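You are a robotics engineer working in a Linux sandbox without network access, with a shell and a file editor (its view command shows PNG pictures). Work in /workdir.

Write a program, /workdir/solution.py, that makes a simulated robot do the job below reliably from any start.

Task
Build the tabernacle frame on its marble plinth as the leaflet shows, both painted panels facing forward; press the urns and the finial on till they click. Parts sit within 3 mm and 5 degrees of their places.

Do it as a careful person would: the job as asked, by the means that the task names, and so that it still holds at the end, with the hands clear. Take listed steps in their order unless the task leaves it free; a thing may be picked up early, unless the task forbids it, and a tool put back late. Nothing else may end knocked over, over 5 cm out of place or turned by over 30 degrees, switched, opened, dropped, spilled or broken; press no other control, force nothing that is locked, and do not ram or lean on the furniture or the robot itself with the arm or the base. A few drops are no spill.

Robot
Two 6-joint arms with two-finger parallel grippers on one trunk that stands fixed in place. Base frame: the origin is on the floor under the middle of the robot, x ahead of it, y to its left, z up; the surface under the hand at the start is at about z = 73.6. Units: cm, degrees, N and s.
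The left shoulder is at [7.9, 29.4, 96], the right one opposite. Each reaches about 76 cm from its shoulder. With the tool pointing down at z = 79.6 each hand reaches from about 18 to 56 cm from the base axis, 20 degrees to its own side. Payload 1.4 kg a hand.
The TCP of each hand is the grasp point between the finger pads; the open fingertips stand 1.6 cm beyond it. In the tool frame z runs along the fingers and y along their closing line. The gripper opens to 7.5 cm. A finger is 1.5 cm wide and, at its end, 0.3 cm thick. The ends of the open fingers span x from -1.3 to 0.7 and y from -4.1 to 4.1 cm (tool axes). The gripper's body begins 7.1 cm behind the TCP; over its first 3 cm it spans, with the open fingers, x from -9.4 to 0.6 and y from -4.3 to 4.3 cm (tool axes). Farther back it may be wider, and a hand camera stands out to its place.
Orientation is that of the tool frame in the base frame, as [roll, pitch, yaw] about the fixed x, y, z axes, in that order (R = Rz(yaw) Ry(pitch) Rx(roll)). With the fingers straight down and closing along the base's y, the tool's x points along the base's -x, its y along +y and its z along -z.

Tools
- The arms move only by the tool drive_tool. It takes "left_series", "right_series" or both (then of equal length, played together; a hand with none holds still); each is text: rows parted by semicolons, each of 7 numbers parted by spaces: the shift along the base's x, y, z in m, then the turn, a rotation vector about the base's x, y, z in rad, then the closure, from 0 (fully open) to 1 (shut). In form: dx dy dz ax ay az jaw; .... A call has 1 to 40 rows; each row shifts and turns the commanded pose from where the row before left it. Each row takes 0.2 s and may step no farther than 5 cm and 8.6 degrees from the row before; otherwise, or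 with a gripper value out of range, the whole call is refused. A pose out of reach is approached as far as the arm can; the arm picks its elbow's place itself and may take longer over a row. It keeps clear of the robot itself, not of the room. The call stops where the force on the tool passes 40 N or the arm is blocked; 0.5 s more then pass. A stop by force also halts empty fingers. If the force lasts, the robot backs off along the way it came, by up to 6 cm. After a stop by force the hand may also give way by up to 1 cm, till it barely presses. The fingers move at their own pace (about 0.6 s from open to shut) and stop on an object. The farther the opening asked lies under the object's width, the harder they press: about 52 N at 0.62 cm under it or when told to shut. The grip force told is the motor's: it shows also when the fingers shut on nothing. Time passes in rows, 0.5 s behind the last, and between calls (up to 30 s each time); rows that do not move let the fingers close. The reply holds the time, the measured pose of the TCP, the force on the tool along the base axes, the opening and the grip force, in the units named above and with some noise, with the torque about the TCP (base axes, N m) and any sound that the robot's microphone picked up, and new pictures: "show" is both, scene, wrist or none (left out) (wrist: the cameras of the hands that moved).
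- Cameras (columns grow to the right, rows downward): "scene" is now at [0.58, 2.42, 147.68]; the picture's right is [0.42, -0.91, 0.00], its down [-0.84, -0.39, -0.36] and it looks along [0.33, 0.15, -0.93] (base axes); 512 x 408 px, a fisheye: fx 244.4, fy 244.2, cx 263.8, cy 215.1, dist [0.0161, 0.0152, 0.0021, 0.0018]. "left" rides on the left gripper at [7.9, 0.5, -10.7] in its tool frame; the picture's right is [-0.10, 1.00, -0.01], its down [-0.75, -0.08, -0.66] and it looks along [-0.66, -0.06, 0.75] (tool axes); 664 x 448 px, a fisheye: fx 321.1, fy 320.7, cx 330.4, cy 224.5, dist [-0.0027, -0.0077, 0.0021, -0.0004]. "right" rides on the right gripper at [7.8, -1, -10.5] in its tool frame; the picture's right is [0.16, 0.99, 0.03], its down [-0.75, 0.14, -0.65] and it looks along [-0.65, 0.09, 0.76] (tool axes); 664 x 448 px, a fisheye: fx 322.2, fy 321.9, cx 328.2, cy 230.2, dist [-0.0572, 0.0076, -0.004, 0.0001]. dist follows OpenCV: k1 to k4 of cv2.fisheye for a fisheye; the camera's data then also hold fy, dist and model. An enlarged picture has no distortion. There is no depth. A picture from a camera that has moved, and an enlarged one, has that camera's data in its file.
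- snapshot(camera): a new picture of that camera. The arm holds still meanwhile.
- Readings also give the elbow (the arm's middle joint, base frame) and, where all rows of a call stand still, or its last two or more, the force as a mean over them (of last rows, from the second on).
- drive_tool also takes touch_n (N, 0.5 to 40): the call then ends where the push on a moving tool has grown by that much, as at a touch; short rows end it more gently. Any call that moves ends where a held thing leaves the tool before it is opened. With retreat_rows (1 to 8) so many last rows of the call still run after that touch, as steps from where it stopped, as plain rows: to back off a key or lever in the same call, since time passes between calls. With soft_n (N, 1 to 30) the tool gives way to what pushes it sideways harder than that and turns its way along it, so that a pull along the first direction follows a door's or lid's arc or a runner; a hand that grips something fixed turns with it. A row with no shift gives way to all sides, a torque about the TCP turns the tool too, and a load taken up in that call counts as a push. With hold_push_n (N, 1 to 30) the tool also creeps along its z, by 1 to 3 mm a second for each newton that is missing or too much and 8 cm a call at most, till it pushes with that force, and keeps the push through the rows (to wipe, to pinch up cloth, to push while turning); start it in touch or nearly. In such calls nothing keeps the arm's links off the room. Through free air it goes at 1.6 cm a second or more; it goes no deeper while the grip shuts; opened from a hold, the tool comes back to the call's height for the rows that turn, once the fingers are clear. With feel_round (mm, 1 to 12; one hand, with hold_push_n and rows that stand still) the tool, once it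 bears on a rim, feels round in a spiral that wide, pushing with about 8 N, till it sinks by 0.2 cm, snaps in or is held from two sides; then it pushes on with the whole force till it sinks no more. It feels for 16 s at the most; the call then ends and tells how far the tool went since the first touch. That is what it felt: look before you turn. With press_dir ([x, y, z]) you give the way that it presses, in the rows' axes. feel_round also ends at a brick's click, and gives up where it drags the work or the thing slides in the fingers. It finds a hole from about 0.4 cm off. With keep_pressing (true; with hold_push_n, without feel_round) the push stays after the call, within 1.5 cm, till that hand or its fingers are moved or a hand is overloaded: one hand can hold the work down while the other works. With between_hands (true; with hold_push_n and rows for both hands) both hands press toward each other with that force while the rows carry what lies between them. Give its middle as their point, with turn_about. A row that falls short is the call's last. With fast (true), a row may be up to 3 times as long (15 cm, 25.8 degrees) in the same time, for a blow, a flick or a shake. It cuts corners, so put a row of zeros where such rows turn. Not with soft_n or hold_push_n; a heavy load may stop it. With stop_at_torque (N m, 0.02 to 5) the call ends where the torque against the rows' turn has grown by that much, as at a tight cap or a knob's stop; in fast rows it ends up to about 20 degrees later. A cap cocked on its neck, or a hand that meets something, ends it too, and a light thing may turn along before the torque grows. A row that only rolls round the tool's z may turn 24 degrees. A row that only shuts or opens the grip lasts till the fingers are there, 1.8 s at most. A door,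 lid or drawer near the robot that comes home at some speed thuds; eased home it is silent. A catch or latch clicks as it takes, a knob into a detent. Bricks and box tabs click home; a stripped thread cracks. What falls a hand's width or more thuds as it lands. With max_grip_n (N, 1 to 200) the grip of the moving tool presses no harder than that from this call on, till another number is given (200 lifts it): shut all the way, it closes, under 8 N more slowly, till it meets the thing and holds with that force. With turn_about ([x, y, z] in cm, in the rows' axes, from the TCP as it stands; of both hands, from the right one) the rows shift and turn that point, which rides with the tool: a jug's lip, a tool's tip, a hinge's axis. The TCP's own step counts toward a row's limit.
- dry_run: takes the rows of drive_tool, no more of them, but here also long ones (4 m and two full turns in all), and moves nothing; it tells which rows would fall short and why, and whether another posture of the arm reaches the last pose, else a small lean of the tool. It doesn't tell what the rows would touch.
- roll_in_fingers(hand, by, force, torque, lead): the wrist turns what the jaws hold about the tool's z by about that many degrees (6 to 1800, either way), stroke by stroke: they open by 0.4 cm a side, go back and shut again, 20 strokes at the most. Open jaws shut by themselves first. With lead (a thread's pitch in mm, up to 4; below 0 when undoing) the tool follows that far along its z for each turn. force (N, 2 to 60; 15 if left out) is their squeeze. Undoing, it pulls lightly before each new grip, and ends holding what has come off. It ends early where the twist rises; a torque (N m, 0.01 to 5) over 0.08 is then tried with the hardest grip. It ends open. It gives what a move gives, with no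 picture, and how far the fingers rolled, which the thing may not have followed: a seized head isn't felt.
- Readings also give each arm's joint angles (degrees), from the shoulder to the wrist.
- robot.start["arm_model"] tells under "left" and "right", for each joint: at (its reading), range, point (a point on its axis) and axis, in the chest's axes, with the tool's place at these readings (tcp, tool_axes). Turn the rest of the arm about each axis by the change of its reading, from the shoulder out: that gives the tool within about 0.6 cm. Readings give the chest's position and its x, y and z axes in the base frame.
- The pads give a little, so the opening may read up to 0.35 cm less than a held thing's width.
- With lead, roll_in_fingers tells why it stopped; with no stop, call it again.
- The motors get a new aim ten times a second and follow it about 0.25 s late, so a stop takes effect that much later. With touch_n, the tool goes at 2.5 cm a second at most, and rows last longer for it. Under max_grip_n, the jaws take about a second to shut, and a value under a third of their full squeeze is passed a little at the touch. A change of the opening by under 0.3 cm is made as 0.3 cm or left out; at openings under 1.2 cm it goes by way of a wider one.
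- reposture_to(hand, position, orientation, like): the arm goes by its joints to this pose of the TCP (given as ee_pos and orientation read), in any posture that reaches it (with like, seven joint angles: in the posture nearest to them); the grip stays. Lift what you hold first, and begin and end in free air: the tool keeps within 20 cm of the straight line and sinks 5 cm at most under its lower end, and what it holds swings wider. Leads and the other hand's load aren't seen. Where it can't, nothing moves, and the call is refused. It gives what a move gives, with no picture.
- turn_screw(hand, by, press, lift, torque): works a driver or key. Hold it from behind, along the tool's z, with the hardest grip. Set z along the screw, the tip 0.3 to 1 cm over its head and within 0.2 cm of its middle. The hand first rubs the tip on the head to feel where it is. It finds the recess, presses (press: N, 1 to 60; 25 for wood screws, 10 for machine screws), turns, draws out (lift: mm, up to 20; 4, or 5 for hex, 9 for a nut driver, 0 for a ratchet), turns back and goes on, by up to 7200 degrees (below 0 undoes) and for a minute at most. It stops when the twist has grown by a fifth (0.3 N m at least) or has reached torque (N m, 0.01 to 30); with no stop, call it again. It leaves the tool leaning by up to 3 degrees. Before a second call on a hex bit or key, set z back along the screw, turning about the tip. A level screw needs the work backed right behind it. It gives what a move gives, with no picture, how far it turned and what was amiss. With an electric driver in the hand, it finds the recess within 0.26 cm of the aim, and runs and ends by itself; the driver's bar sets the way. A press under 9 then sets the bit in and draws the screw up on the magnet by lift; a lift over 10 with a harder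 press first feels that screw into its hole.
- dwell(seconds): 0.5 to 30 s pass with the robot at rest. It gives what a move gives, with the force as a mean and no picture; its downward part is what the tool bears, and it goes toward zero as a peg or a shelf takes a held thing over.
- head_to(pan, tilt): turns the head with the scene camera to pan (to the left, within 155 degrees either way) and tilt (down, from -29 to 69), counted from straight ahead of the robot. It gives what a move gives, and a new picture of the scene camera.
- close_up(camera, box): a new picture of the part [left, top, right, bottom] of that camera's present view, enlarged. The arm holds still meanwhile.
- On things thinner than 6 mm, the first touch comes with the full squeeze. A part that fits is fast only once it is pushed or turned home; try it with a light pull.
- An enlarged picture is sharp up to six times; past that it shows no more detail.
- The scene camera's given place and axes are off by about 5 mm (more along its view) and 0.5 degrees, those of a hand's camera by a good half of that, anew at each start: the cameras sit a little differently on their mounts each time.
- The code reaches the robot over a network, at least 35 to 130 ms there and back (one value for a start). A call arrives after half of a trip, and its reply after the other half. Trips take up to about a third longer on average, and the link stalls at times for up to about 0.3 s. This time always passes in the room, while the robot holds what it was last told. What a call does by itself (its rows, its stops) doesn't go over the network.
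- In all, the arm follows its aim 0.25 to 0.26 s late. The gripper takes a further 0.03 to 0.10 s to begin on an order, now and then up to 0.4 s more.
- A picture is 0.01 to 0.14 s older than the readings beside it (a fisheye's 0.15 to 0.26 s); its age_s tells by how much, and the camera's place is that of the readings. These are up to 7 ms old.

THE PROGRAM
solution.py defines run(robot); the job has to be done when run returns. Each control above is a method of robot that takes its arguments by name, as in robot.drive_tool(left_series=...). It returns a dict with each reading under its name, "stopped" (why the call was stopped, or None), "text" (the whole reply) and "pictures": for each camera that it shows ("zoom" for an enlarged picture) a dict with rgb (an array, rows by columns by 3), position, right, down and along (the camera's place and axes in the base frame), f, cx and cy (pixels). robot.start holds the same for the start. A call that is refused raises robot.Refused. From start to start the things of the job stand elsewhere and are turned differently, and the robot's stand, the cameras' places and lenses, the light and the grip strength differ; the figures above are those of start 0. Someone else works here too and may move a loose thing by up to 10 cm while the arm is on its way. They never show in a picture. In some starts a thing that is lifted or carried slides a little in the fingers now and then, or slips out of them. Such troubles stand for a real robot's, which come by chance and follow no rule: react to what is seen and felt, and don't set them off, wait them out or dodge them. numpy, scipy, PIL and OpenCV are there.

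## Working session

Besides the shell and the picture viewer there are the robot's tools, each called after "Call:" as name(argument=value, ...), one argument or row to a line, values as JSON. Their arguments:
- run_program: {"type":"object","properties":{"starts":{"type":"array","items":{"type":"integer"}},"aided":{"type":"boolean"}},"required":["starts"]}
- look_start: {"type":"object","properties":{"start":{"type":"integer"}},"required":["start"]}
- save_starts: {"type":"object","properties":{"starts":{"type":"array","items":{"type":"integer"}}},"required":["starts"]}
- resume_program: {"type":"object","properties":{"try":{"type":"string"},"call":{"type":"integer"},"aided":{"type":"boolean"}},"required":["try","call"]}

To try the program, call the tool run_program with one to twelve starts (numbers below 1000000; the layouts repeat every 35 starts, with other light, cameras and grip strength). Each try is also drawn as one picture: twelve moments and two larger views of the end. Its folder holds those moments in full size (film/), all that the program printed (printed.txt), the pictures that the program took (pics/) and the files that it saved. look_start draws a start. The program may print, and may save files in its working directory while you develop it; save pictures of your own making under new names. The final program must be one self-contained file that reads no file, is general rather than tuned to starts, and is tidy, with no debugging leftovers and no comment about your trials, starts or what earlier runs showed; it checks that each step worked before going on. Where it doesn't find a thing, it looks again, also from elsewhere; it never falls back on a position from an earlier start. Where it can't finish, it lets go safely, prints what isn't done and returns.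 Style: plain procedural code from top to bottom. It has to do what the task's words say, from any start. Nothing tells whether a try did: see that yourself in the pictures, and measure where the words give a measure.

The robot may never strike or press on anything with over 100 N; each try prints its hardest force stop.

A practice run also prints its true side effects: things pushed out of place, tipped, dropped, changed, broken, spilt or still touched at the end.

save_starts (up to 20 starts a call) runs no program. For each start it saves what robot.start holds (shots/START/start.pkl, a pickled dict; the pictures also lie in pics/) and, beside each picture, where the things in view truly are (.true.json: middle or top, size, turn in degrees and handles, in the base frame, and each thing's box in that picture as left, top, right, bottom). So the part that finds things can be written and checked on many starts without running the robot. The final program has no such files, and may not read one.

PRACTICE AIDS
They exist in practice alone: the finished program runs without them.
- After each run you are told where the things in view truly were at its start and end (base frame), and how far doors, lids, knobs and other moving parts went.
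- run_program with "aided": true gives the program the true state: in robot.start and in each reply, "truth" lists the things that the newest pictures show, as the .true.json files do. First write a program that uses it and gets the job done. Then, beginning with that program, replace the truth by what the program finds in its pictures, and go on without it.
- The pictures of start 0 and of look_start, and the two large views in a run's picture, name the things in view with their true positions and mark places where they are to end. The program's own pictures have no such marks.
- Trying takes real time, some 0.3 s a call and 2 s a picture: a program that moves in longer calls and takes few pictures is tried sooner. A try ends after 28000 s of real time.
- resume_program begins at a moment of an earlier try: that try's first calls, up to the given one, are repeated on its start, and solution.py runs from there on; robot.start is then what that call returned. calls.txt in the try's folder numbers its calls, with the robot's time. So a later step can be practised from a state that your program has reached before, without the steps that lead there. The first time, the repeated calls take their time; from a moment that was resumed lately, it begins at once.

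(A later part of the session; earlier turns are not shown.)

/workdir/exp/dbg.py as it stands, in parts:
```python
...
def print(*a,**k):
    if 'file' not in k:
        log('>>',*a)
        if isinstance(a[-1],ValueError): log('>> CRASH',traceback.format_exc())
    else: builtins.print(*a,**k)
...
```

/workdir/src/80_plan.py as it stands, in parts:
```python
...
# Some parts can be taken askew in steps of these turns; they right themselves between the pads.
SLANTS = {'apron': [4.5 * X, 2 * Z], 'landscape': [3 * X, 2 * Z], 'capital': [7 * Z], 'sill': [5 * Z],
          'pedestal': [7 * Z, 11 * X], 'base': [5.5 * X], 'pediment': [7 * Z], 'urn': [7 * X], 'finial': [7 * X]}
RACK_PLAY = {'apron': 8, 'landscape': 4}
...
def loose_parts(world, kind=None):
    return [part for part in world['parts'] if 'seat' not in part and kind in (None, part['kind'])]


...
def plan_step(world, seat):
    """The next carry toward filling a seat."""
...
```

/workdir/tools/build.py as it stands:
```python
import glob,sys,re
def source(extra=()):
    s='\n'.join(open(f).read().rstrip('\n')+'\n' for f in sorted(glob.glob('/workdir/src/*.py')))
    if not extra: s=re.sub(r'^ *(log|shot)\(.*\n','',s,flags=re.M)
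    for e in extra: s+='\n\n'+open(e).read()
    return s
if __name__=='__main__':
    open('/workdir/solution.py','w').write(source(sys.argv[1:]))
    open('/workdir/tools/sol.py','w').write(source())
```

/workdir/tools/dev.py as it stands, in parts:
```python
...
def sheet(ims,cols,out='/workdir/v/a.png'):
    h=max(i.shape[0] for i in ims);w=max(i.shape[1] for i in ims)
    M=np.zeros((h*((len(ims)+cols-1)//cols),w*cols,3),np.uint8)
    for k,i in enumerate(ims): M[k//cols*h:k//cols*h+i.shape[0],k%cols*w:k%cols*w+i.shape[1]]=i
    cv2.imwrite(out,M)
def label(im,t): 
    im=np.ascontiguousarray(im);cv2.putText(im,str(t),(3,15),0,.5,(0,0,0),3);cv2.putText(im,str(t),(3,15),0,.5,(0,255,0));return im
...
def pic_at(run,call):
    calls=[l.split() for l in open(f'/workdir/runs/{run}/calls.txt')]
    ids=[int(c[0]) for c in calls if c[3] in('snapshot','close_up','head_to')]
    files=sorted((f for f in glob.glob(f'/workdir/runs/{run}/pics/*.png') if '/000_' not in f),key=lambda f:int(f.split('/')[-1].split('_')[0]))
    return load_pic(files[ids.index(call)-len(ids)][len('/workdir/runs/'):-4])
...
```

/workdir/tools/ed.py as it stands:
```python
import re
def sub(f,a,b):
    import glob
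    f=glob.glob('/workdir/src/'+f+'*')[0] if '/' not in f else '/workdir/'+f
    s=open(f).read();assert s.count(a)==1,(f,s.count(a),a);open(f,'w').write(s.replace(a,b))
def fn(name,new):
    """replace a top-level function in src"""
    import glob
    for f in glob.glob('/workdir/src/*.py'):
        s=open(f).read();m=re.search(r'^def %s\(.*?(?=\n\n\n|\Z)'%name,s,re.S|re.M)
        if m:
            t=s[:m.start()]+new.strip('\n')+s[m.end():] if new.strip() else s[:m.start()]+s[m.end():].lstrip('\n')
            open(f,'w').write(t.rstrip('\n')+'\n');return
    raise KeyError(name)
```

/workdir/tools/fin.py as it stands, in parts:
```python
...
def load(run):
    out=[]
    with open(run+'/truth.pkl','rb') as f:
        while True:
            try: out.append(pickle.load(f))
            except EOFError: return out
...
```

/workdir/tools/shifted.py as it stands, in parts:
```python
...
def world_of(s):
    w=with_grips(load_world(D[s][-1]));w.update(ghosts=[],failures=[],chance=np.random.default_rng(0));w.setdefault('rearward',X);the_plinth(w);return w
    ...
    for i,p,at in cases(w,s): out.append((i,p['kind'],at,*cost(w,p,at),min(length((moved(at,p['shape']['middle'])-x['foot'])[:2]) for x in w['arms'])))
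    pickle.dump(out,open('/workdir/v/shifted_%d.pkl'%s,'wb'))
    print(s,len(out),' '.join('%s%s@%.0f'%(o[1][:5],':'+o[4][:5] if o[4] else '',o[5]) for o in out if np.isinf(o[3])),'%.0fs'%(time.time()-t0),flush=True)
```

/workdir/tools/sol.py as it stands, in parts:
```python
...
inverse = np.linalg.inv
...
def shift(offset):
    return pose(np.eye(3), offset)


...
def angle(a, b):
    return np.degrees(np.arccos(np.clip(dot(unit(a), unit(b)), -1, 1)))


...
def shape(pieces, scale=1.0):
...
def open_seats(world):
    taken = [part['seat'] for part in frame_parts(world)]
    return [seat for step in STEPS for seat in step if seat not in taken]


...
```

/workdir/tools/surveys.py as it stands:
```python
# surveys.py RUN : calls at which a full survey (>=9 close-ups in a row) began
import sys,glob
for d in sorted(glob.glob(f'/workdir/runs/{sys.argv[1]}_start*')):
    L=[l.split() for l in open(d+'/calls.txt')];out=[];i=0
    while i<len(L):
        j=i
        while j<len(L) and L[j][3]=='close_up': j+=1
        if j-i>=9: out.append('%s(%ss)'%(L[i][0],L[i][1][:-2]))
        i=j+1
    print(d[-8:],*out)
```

```bash
cd /workdir/tools && cat > e.py <<'EOF'
from ed import *
sub('80',"""SLANTS = {'apron': [4.5 * X, 2 * Z], 'landscape': [3 * X, 2 * Z], 'capital': [7 * Z],
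""","""SLANTS = {'apron': [4.5 * X, 2 * Z], 'landscape': [3 * X, 2 * Z], 'capital': [7 * Z], 'sill': [5 * Z],
""")
EOF
grep -q "'sill': \[5 \* Z\]" ../src/80_plan.py || python e.py; cat > t.py <<'EOF'
from shifted import *
def show(w,p):
    seat=[s for s in open_seats(w) if s[0]=='sill'][0];o=''
    for _ in range(4):
        try: mv=plan_step(w,seat)
        except Setback: return o+'NONE'
        q=mv['part'];t=inverse(q['pose'])@mv['tool']
        o+='%s%s c%.0f y%.0f s%.0f x%.0f%s '%('' if q is p else q['kind']+' ',mv['arm']['name'][0],mv['cost'],np.degrees(np.arcsin(abs(t[0,1]))),angle(t[:3,2],-Z),abs(t[0,3]),'' if mv['final'] else ' +')
        q['pose']=mv['place']
        if mv['final']: break
    return o
for s in map(int,sys.argv[1:]):
    w=world_of(s);p=loose_parts(w,'sill')[0];keep=[q['pose'] for q in w['parts']];o=show(w,p)
    if ' y0' not in o or '+' in o: print(s,o,flush=True)
    C=[c for c in pickle.load(open('/workdir/v/shifted_%d.pkl'%s,'rb')) if c[1]=='sill' and c[3]>12]
    if s==23: C.append((0,0,shift([7.8,5.8,0])@keep[[q is p for q in w['parts']].index(True)],np.inf,0,58))
    for c in C:
        for q,a in zip(w['parts'],keep): q['pose']=a
        p['pose']=c[2];print('  moved',s,'was %.0f @%.0f:'%(c[3],c[5]),show(w,p),flush=True)
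EOF
export OMP_NUM_THREADS=1 OPENBLAS_NUM_THREADS=1; (python t.py $(seq 0 17) > /tmp/a.txt 2>&1 &  sleep 3; python t.py $(seq 18 34) > /tmp/b.txt 2>&1; wait); cat /tmp/a.txt /tmp/b.txt
```

```text
3 l c18 y0 s10 x4 + r c8 y0 s20 x0 
  moved 23 was inf @59: l c19 y10 s30 x1 
  moved 23 was inf @58: l c26 y10 s30 x4 
  moved 25 was inf @54: l c14 y5 s20 x3 
  moved 30 was 15 @54: l c18 y5 s40 x7 
```

```bash
cd /workdir && python - <<'EOF'
import glob,re,collections
starts=collections.defaultdict(set);carries=collections.Counter();full=set()
for d in sorted(glob.glob('/workdir/runs/0[2-9]*_start*/log.txt')):
    r=d.split('/')[-2];s=int(r.split('start')[1]);cur=None;n=0
    if int(r[:3])<25: continue
    for l in open(d):
        if ' == ' in l: cur=l.split()[3];n+=1;carries[cur]+=1
        if '>>' in l and ('left the tool' in l or 'slipped out' in l): starts[s].add('%s:%s#%d'%(r[:3],cur,n))
    if n>15: full.add(s)
for s in starts: print(s,*sorted(starts[s]))
print(len(full),carries)
EOF
grep -l -E "left the tool|slipped" runs/06[1]*/printed.txt runs/07[235]*/printed.txt runs/080*/printed.txt
```

```text
15 032:apron#1
19 032:cornice#13
20 033:apron#1
71 034:cornice#13
38 035:apron#3
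79 035:cornice#14
84 035:sill#4
101 041:sill#10 041:sill#5
85 041:apron#1 041:apron#8 043:apron#1 043:apron#6
120 042:apron#1 042:apron#2 043:apron#1 043:sill#7
93 043:apron#2 043:apron#3 043:apron#5
58 044:apron#2
124 048:frieze#13
143 049:pediment#18
155 049:apron#1 049:finial#17
141 050:landscape#6
137 056:column#11
185 056:base#9
196 056:cornice#26
190 079:apron#1
221 079:cornice#16
225 079:base#7
97 Counter({'base': 309, 'apron': 292, 'pedestal': 290, 'capital': 258, 'urn': 243, 'column': 239, 'landscape': 194, 'finial': 151, 'sill': 130, 'cornice': 122, 'frieze': 116, 'pediment': 109})
runs/061_start204/printed.txt
runs/061_start206/printed.txt
runs/073_start216/printed.txt
runs/073_start218/printed.txt
runs/075_start223/printed.txt
runs/075_start225/printed.txt
```

```bash
cd /workdir && python tools/build.py && cp solution.py final_081.py && rm -rf src_bak081 && cp -r src src_bak081 && diff final_080.py solution.py; md5sum solution.py; awk 'length>120' solution.py | wc -l
```

```text
1549c1549
< SLANTS = {'apron': [4.5 * X, 2 * Z], 'landscape': [3 * X, 2 * Z], 'capital': [7 * Z],
---
> SLANTS = {'apron': [4.5 * X, 2 * Z], 'landscape': [3 * X, 2 * Z], 'capital': [7 * Z], 'sill': [5 * Z],
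f85767b8d8d6764c3a3ca6ede189c6ba  solution.py
0
```

Call:
run_program(
  starts=[233,235,236,237,238,239,240],
)

```text
start 233: the program ran to its end; ended at 2079 s after 1105 calls; force stops 0; side effects: none; picture: runs/081_start233/film.png
truly, at the start (base frame, cm): marble plinth middle [54.4, 8.0, 76.2], turned -89.0 degrees; blue pedestal middle [50.8, -39.3, 77.1], turned 105.0 degrees; column base middle [43.6, -39.8, 75.9], turned 180.0 degrees; red column middle [58.5, -18.7, 80.3], turned -100.0 degrees; column capital middle [70.2, -34.9, 75.5], turned -133.0 degrees; blue pedestal middle [79.0, -25.8, 77.1], turned -2.0 degrees; column base middle [46.1, -1.2, 75.9], turned 169.0 degrees; red column middle [59.7, -26.0, 80.3], turned -95.0 degrees; column capital middle [39.6, 1.6, 75.5], turned 146.0 degrees; blue apron panel middle [66.0, 8.6, 76.4], turned 95.0 degrees; gilt sill middle [57.4, 34.9, 75.3], turned 80.0 degrees; landscape panel middle [69.4, -22.5, 80.9], turned -49.0 degrees; blue frieze middle [47.5, 33.2, 76.6], turned -106.0 degrees; gilt cornice middle [39.5, 34.1, 75.6], turned 85.0 degrees; gilt pediment middle [43.4, 13.4, 76.8], turned 153.0 degrees; gilt urn middle [66.2, -1.9, 75.8], turned -139.0 degrees
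truly, at the end (base frame, cm): marble plinth middle [54.4, 8.0, 76.2], turned -89.0 degrees; column base middle [54.6, 0.8, 81.8], turned -167.0 degrees; red column middle [54.6, 0.8, 87.6], turned -76.0 degrees; column capital middle [54.6, 0.8, 91.6], turned -90.0 degrees; blue pedestal middle [54.5, 0.8, 79.0], turned 0.0 degrees; column base middle [54.3, 15.1, 81.8], turned -167.0 degrees; red column middle [54.3, 15.1, 87.6], turned -55.0 degrees; column capital middle [54.4, 15.1, 91.6], turned -179.0 degrees; gilt sill middle [54.4, 8.0, 80.0], turned -89.0 degrees; landscape panel middle [54.4, 8.0, 86.0], turned -89.0 degrees; blue frieze middle [54.5, 7.9, 94.3], turned 91.0 degrees; gilt cornice middle [54.5, 7.9, 95.3], turned 91.0 degrees; gilt pediment middle [54.4, 8.0, 97.5], turned 91.0 degrees; gilt urn middle [54.6, 0.0, 97.1], turned -108.0 degrees; gilt urn middle [54.3, 15.8, 97.1], turned 103.0 degrees; red finial middle [54.4, 8.0, 100.2], turned -165.0 degrees
Setback: the grip on the pedestal no longer suits its seat
Setback: the pedestal did not stay where it was put
Setback: the pedestal does not go onto its seat
Setback: the left arm cannot reach that far
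The frame is built.

start 235: the program ran to its end; ended at 1469 s after 738 calls; force stops 0; side effects: none; picture: runs/081_start235/film.png
truly, at the start (base frame, cm): marble plinth middle [49.2, 8.4, 76.7], turned -113.0 degrees; blue pedestal middle [58.8, -19.9, 77.6], turned -9.0 degrees; column base middle [49.6, -35.0, 76.4], turned 53.0 degrees; red column middle [45.6, -18.9, 80.7], turned -49.0 degrees; column capital middle [39.6, 9.2, 75.9], turned 165.0 degrees; blue pedestal middle [38.9, -1.9, 77.6], turned 118.0 degrees; column base middle [29.3, -22.6, 76.4], turned 10.0 degrees; red column middle [46.3, -24.5, 80.7], turned 81.0 degrees; column capital middle [59.5, -33.0, 75.9], turned 161.0 degrees; blue apron panel middle [58.5, 5.6, 76.9], turned 83.0 degrees; gilt sill middle [54.9, 34.2, 75.7], turned -94.0 degrees; landscape panel middle [54.0, -26.6, 81.4], turned -24.0 degrees; blue frieze middle [46.8, 32.8, 77.1], turned 84.0 degrees; gilt cornice middle [36.3, 36.0, 76.0], turned 71.0 degrees; gilt pediment middle [66.5, 35.1, 77.3], turned -68.0 degrees; gilt urn middle [28.3, -30.2, 76.3], turned -83.0 degrees
truly, at the end (base frame, cm): marble plinth middle [49.2, 8.4, 76.7], turned -113.0 degrees; column base middle [46.4, 1.8, 82.2], turned 105.0 degrees; red column middle [52.0, 14.8, 88.1], turned -23.0 degrees; column base middle [52.0, 14.9, 82.2], turned 85.0 degrees; red column middle [46.4, 1.7, 88.1], turned 113.0 degrees; gilt sill middle [49.2, 8.3, 80.5], turned 67.0 degrees; landscape panel middle [49.2, 8.3, 86.5], turned -113.0 degrees; blue frieze middle [49.2, 8.2, 94.8], turned -113.0 degrees; gilt cornice middle [49.2, 8.2, 95.8], turned 67.0 degrees; gilt pediment middle [49.2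, 8.3, 98.0], turned -113.0 degrees; gilt urn middle [52.3, 15.5, 97.6], turned 96.0 degrees; gilt urn middle [46.2, 1.0, 97.6], turned -129.0 degrees; red finial middle [49.2, 8.3, 100.7], turned -126.0 degrees
The frame is built.

start 236: the program ran to its end; ended at 1392 s after 694 calls; force stops 0; side effects: none; picture: runs/081_start236/film.png
truly, at the start (base frame, cm): marble plinth middle [46.1, 19.2, 76.8], turned -83.0 degrees; blue pedestal middle [38.9, 6.8, 77.6], turned -46.0 degrees; column base middle [26.5, -22.1, 76.4], turned -160.0 degrees; red column middle [47.5, -4.3, 80.8], turned 104.0 degrees; column capital middle [36.6, 18.4, 76.0], turned 173.0 degrees; blue pedestal middle [42.6, 3.0, 77.6], turned 46.0 degrees; red column middle [46.6, -10.5, 80.8], turned 39.0 degrees; column capital middle [41.1, -22.0, 76.0], turned 167.0 degrees; blue apron panel middle [57.8, 19.2, 76.9], turned 85.0 degrees; gilt sill middle [55.3, 45.7, 75.8], turned -96.0 degrees; landscape panel middle [55.5, -11.9, 81.4], turned 85.0 degrees; blue frieze middle [44.4, 46.1, 77.2], turned 82.0 degrees; gilt cornice middle [38.4, 51.9, 76.1], turned 87.0 degrees; gilt pediment middle [61.8, 47.8, 77.4], turned -110.0 degrees; gilt urn middle [51.5, -9.6, 76.4], turned 137.0 degrees; gilt urn middle [50.4, 6.1, 76.4], turned 103.0 degrees
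truly, at the end (base frame, cm): marble plinth middle [46.1, 19.2, 76.8], turned -83.0 degrees; column base middle [45.3, 26.2, 82.3], turned -117.0 degrees; red column middle [45.3, 26.2, 88.1], turned 137.0 degrees; red column middle [47.0, 12.1, 88.1], turned 67.0 degrees; gilt sill middle [46.1, 19.2, 80.5], turned 97.0 degrees; landscape panel middle [46.1, 19.3, 86.5], turned -84.0 degrees; blue frieze middle [46.2, 19.1, 94.7], turned -83.0 degrees; gilt cornice middle [46.2, 19.1, 95.7], turned -83.0 degrees; gilt pediment middle [46.2, 19.1, 97.9], turned 97.0 degrees; gilt urn middle [47.1, 11.3, 97.5], turned -144.0 degrees; gilt urn middle [45.2, 26.9, 97.5], turned 66.0 degrees; red finial middle [46.2, 19.1, 100.6], turned 170.0 degrees
The frame is built.

start 237: the program ran to its end; ended at 1467 s after 750 calls; force stops 0; side effects: none; picture: runs/081_start237/film.png
truly, at the start (base frame, cm): marble plinth middle [46.9, 13.5, 76.5], turned -71.0 degrees; blue pedestal middle [34.5, 4.3, 77.3], turned 2.0 degrees; column base middle [30.0, 3.4, 75.7], turned -58.0 degrees; red column middle [54.2, -10.2, 80.5], turned 149.0 degrees; column capital middle [38.4, 27.6, 75.7], turned -35.0 degrees; column base middle [31.7, -21.7, 75.8], turned -175.0 degrees; red column middle [52.4, -16.7, 80.5], turned 172.0 degrees; column capital middle [57.1, -29.6, 75.7], turned 152.0 degrees; blue apron panel middle [58.9, 15.0, 76.6], turned 93.0 degrees; gilt sill middle [30.7, 38.3, 75.5], turned 91.0 degrees; landscape panel middle [61.2, -16.1, 81.1], turned -86.0 degrees; blue frieze middle [41.9, 41.1, 76.9], turned 92.0 degrees; gilt cornice middle [51.0, 39.0, 75.8], turned -95.0 degrees; gilt pediment middle [61.6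, 49.0, 77.1], turned 92.0 degrees; gilt urn middle [38.4, -25.1, 76.0], turned -19.0 degrees; gilt urn middle [68.3, -15.6, 76.0], turned -91.0 degrees
truly, at the end (base frame, cm): marble plinth middle [46.9, 13.5, 76.5], turned -71.0 degrees; column base middle [44.5, 20.2, 82.0], turned -155.0 degrees; red column middle [44.5, 20.2, 87.8], turned 176.0 degrees; column base middle [49.2, 6.8, 82.0], turned -133.0 degrees; red column middle [49.3, 6.8, 87.8], turned -176.0 degrees; gilt sill middle [46.9, 13.5, 80.2], turned -71.0 degrees; landscape panel middle [46.8, 13.6, 86.2], turned -71.0 degrees; blue frieze middle [46.8, 13.5, 94.4], turned -70.0 degrees; gilt cornice middle [46.8, 13.5, 95.4], turned 110.0 degrees; gilt pediment middle [46.9, 13.5, 97.6], turned 110.0 degrees; gilt urn middle [49.4, 6.1, 97.2], turned -132.0 degrees; gilt urn middle [44.2, 20.9, 97.2], turned 19.0 degrees; red finial middle [46.9, 13.5, 100.3], turned -131.0 degrees
Setback: the left arm cannot reach that far
Setback: the left hand is held up
The frame is built.

start 238: the program ran to its end; ended at 1349 s after 692 calls; force stops 0; side effects: none; picture: runs/081_start238/film.png
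truly, at the start (base frame, cm): marble plinth middle [43.8, 17.0, 76.1], turned -108.0 degrees; blue pedestal middle [42.9, -28.6, 76.9], turned 144.0 degrees; column base middle [35.2, 12.0, 75.8], turned -20.0 degrees; red column middle [48.0, -9.3, 80.0], turned 102.0 degrees; column capital middle [35.6, 19.3, 75.3], turned 75.0 degrees; blue pedestal middle [27.2, 14.5, 76.9], turned -108.0 degrees; column base middle [33.0, -35.5, 75.5], turned -70.0 degrees; red column middle [47.9, -18.6, 80.0], turned -169.0 degrees; column capital middle [51.5, -5.3, 75.3], turned 91.0 degrees; blue apron panel middle [54.3, 14.4, 76.3], turned 90.0 degrees; gilt sill middle [30.9, 31.5, 75.2], turned 84.0 degrees; landscape panel middle [56.4, -14.8, 80.7], turned -146.0 degrees; blue frieze middle [39.5, 42.0, 76.5], turned 98.0 degrees; gilt cornice middle [48.1, 38.7, 75.4], turned -90.0 degrees; gilt pediment middle [57.8, 48.5, 76.7], turned -96.0 degrees; gilt urn middle [31.8, -25.4, 75.7], turned 145.0 degrees
truly, at the end (base frame, cm): marble plinth middle [43.8, 17.0, 76.1], turned -108.0 degrees; column base middle [46.0, 23.6, 81.5], turned 28.0 degrees; red column middle [46.0, 23.6, 87.3], turned 135.0 degrees; column base middle [41.7, 10.3, 81.5], turned 59.0 degrees; red column middle [41.7, 10.3, 87.3], turned -122.0 degrees; gilt sill middle [43.8, 17.0, 79.8], turned 72.0 degrees; landscape panel middle [43.8, 16.9, 85.7], turned -108.0 degrees; blue frieze middle [43.8, 16.9, 93.8], turned 72.0 degrees; gilt cornice middle [43.8, 17.0, 94.7], turned -108.0 degrees; gilt pediment middle [43.9, 17.0, 96.9], turned -108.0 degrees; gilt urn middle [41.4, 9.6, 96.5], turned -109.0 degrees; gilt urn middle [46.2, 24.3, 96.5], turned -33.0 degrees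; red finial middle [43.9, 17.0, 99.6], turned -126.0 degrees
The frame is built.

start 239: the program ran to its end; ended at 1354 s after 696 calls; force stops 0; side effects: none; picture: runs/081_start239/film.png
truly, at the start (base frame, cm): marble plinth middle [37.8, 16.1, 75.7], turned -162.0 degrees; blue pedestal middle [25.6, -29.0, 76.6], turned -89.0 degrees; column base middle [33.0, -16.6, 75.4], turned 32.0 degrees; red column middle [47.5, -11.6, 79.7], turned 105.0 degrees; column capital middle [45.5, -30.0, 75.0], turned 133.0 degrees; blue pedestal middle [39.7, -19.5, 76.6], turned -45.0 degrees; column base middle [28.5, 1.6, 75.4], turned -39.0 degrees; red column middle [44.5, -18.3, 79.7], turned -5.0 degrees; column capital middle [47.8, -34.3, 75.0], turned 159.0 degrees; blue apron panel middle [54.2, 13.2, 75.9], turned 89.0 degrees; gilt sill middle [28.5, 43.7, 74.8], turned -103.0 degrees; landscape panel middle [53.5, -16.8, 80.4], turned -22.0 degrees; blue frieze middle [39.8, 41.5, 76.1], turned 102.0 degrees; gilt cornice middle [47.1, 38.2, 75.1], turned 95.0 degrees; gilt pediment middle [53.6, 41.6, 76.3], turned 81.0 degrees; gilt urn middle [42.5, -9.2, 75.3], turned 17.0 degrees
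truly, at the end (base frame, cm): marble plinth middle [37.8, 16.1, 75.7], turned -162.0 degrees; column base middle [31.2, 13.9, 81.2], turned 138.0 degrees; blue pedestal middle [31.2, 13.9, 78.4], turned 18.0 degrees; red column middle [31.2, 13.8, 87.0], turned 30.0 degrees; gilt sill middle [37.9, 16.0, 79.5], turned -162.0 degrees; blue frieze middle [37.9, 16.0, 93.5], turned -162.0 degrees; gilt cornice middle [37.9, 16.0, 94.5], turned -162.0 degrees; gilt pediment middle [38.0, 15.9, 96.7], turned 18.0 degrees; gilt urn middle [45.3, 18.4, 96.3], turned 151.0 degrees; gilt urn middle [30.5, 13.7, 96.3], turned -147.0 degrees; red finial middle [38.0, 15.9, 99.4], turned -115.0 degrees
The frame is built.

start 240: the program ran to its end; ended at 1445 s after 715 calls; force stops 0; side effects: none; picture: runs/081_start240/film.png
truly, at the start (base frame, cm): marble plinth middle [44.0, 1.4, 76.1], turned 96.0 degrees; blue pedestal middle [43.9, -35.7, 77.0], turned 62.0 degrees; column base middle [64.3, -34.3, 75.8], turned 80.0 degrees; red column middle [52.6, -21.6, 80.3], turned -90.0 degrees; column capital middle [35.1, 12.0, 75.3], turned -57.0 degrees; blue pedestal middle [58.7, -16.0, 77.0], turned -127.0 degrees; column base middle [56.3, -36.1, 75.8], turned 104.0 degrees; red column middle [48.3, -31.5, 80.3], turned 10.0 degrees; column capital middle [35.7, -17.7, 75.3], turned -42.0 degrees; blue apron panel middle [57.9, 3.8, 76.3], turned 82.0 degrees; gilt sill middle [56.5, 30.5, 75.1], turned -80.0 degrees; landscape panel middle [58.2, -27.5, 81.0], turned 127.0 degrees; blue frieze middle [45.5, 33.4, 76.6], turned 100.0 degrees; gilt cornice middle [38.8, 30.2, 75.4], turned 94.0 degrees; gilt pediment middle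 [67.0, 37.1, 76.8], turned 73.0 degrees; gilt urn middle [36.1, -39.5, 75.7], turned -102.0 degrees
truly, at the end (base frame, cm): marble plinth middle [44.0, 1.4, 76.1], turned 96.0 degrees; column base middle [44.8, -6.0, 81.9], turned -11.0 degrees; red column middle [44.9, -6.0, 88.0], turned -64.0 degrees; blue pedestal middle [43.2, 8.7, 79.0], turned 7.0 degrees; column base middle [43.2, 8.7, 81.9], turned 12.0 degrees; red column middle [43.2, 8.7, 88.0], turned 62.0 degrees; gilt sill middle [44.0, 1.3, 80.1], turned -84.0 degrees; landscape panel middle [44.0, 1.4, 86.3], turned -83.0 degrees; blue frieze middle [44.0, 1.4, 94.9], turned -84.0 degrees; gilt cornice middle [44.0, 1.4, 95.9], turned 96.0 degrees; gilt pediment middle [44.0, 1.3, 98.2], turned -84.0 degrees; gilt urn middle [44.9, -6.7, 97.8], turned -115.0 degrees; gilt urn middle [43.0, 9.5, 97.8], turned -144.0 degrees; red finial middle [44.0, 1.3, 101.0], turned -142.0 degrees
The frame is built.
```

```bash
cd /workdir; python tools/ends.py 081 && cp v/a.png v/ends.png; python tools/aprons.py 081 && cp v/a.png v/apr.png; python tools/surveys.py 081
```

```text
start233 4(11s) 41(130s) 245(533s) 383(798s) 545(1060s) 580(1119s) 840(1609s) 1097(2079s)
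start235 4(11s) 250(549s) 287(603s) 730(1467s)
start236 4(11s) 41(131s) 229(484s) 290(602s) 686(1390s)
start237 4(11s) 42(131s) 62(190s) 224(504s) 290(613s) 329(667s) 742(1466s)
start238 4(11s) 42(128s) 216(455s) 251(515s) 684(1348s)
start239 4(11s) 179(404s) 212(456s) 688(1353s)
start240 4(11s) 225(523s) 265(600s) 707(1444s)
```

View /workdir/v/ends.png

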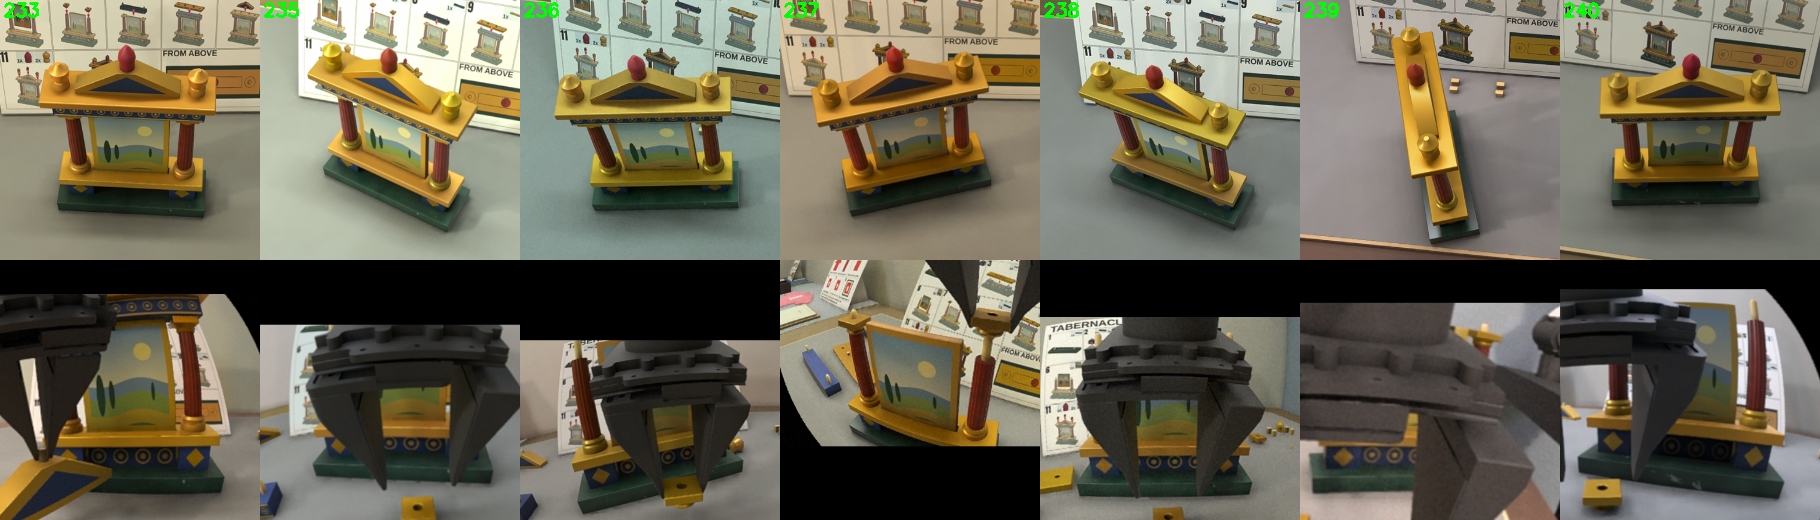

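View /workdir/v/apr.png

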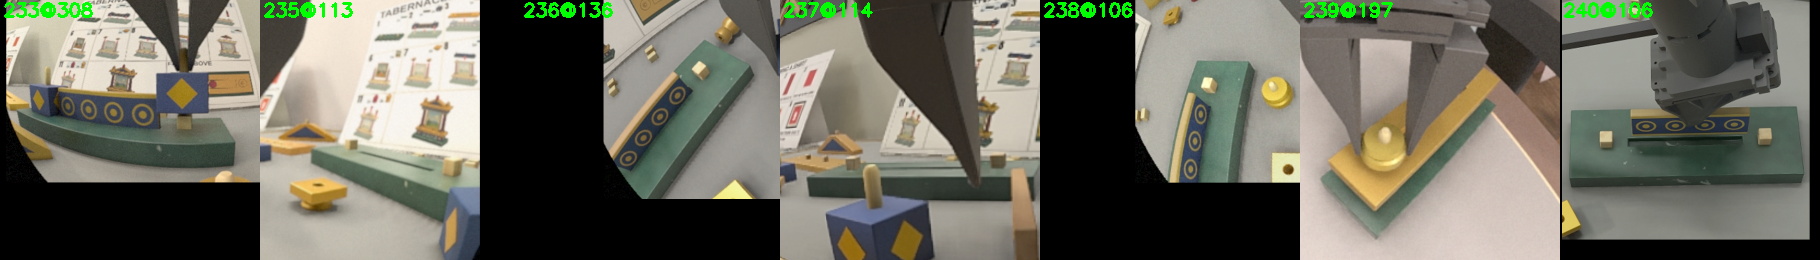

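```bash
cd /workdir/tools && python - <<'EOF'
from dev import *
def snaps(run): return [int(l.split()[0]) for l in open(f'/workdir/runs/{run}/calls.txt') if 'snapshot' in l]
def zooms(run): return [int(l.split()[0]) for l in open(f'/workdir/runs/{run}/calls.txt') if 'close_up' in l]
ims=[]
def add(s,c,flip=True):
    im=pic_at(f'081_start{s}',c)['rgb'][...,::-1];im=im[::-1,::-1] if flip else im
    k=290/im.shape[0];ims.append(label(cv2.resize(im,None,fx=k,fy=k,interpolation=cv2.INTER_AREA),f'{s}@{c}'))
S=snaps('081_start237')
add(237,max(c for c in S if c<62));add(237,[c for c in S if c<224][-2]);add(237,max(c for c in S if c<224));add(237,226,False)
S=snaps('081_start233')
add(233,[c for c in S if c<245][-2]);add(233,max(c for c in S if c<245));add(233,max(c for c in S if c<840))
S=snaps('081_start239')
for c in (340,360,385,410,440): add(239,min(x for x in S if x>=c))
sheet(ims,4)
EOF
```

```text
(no output)
```

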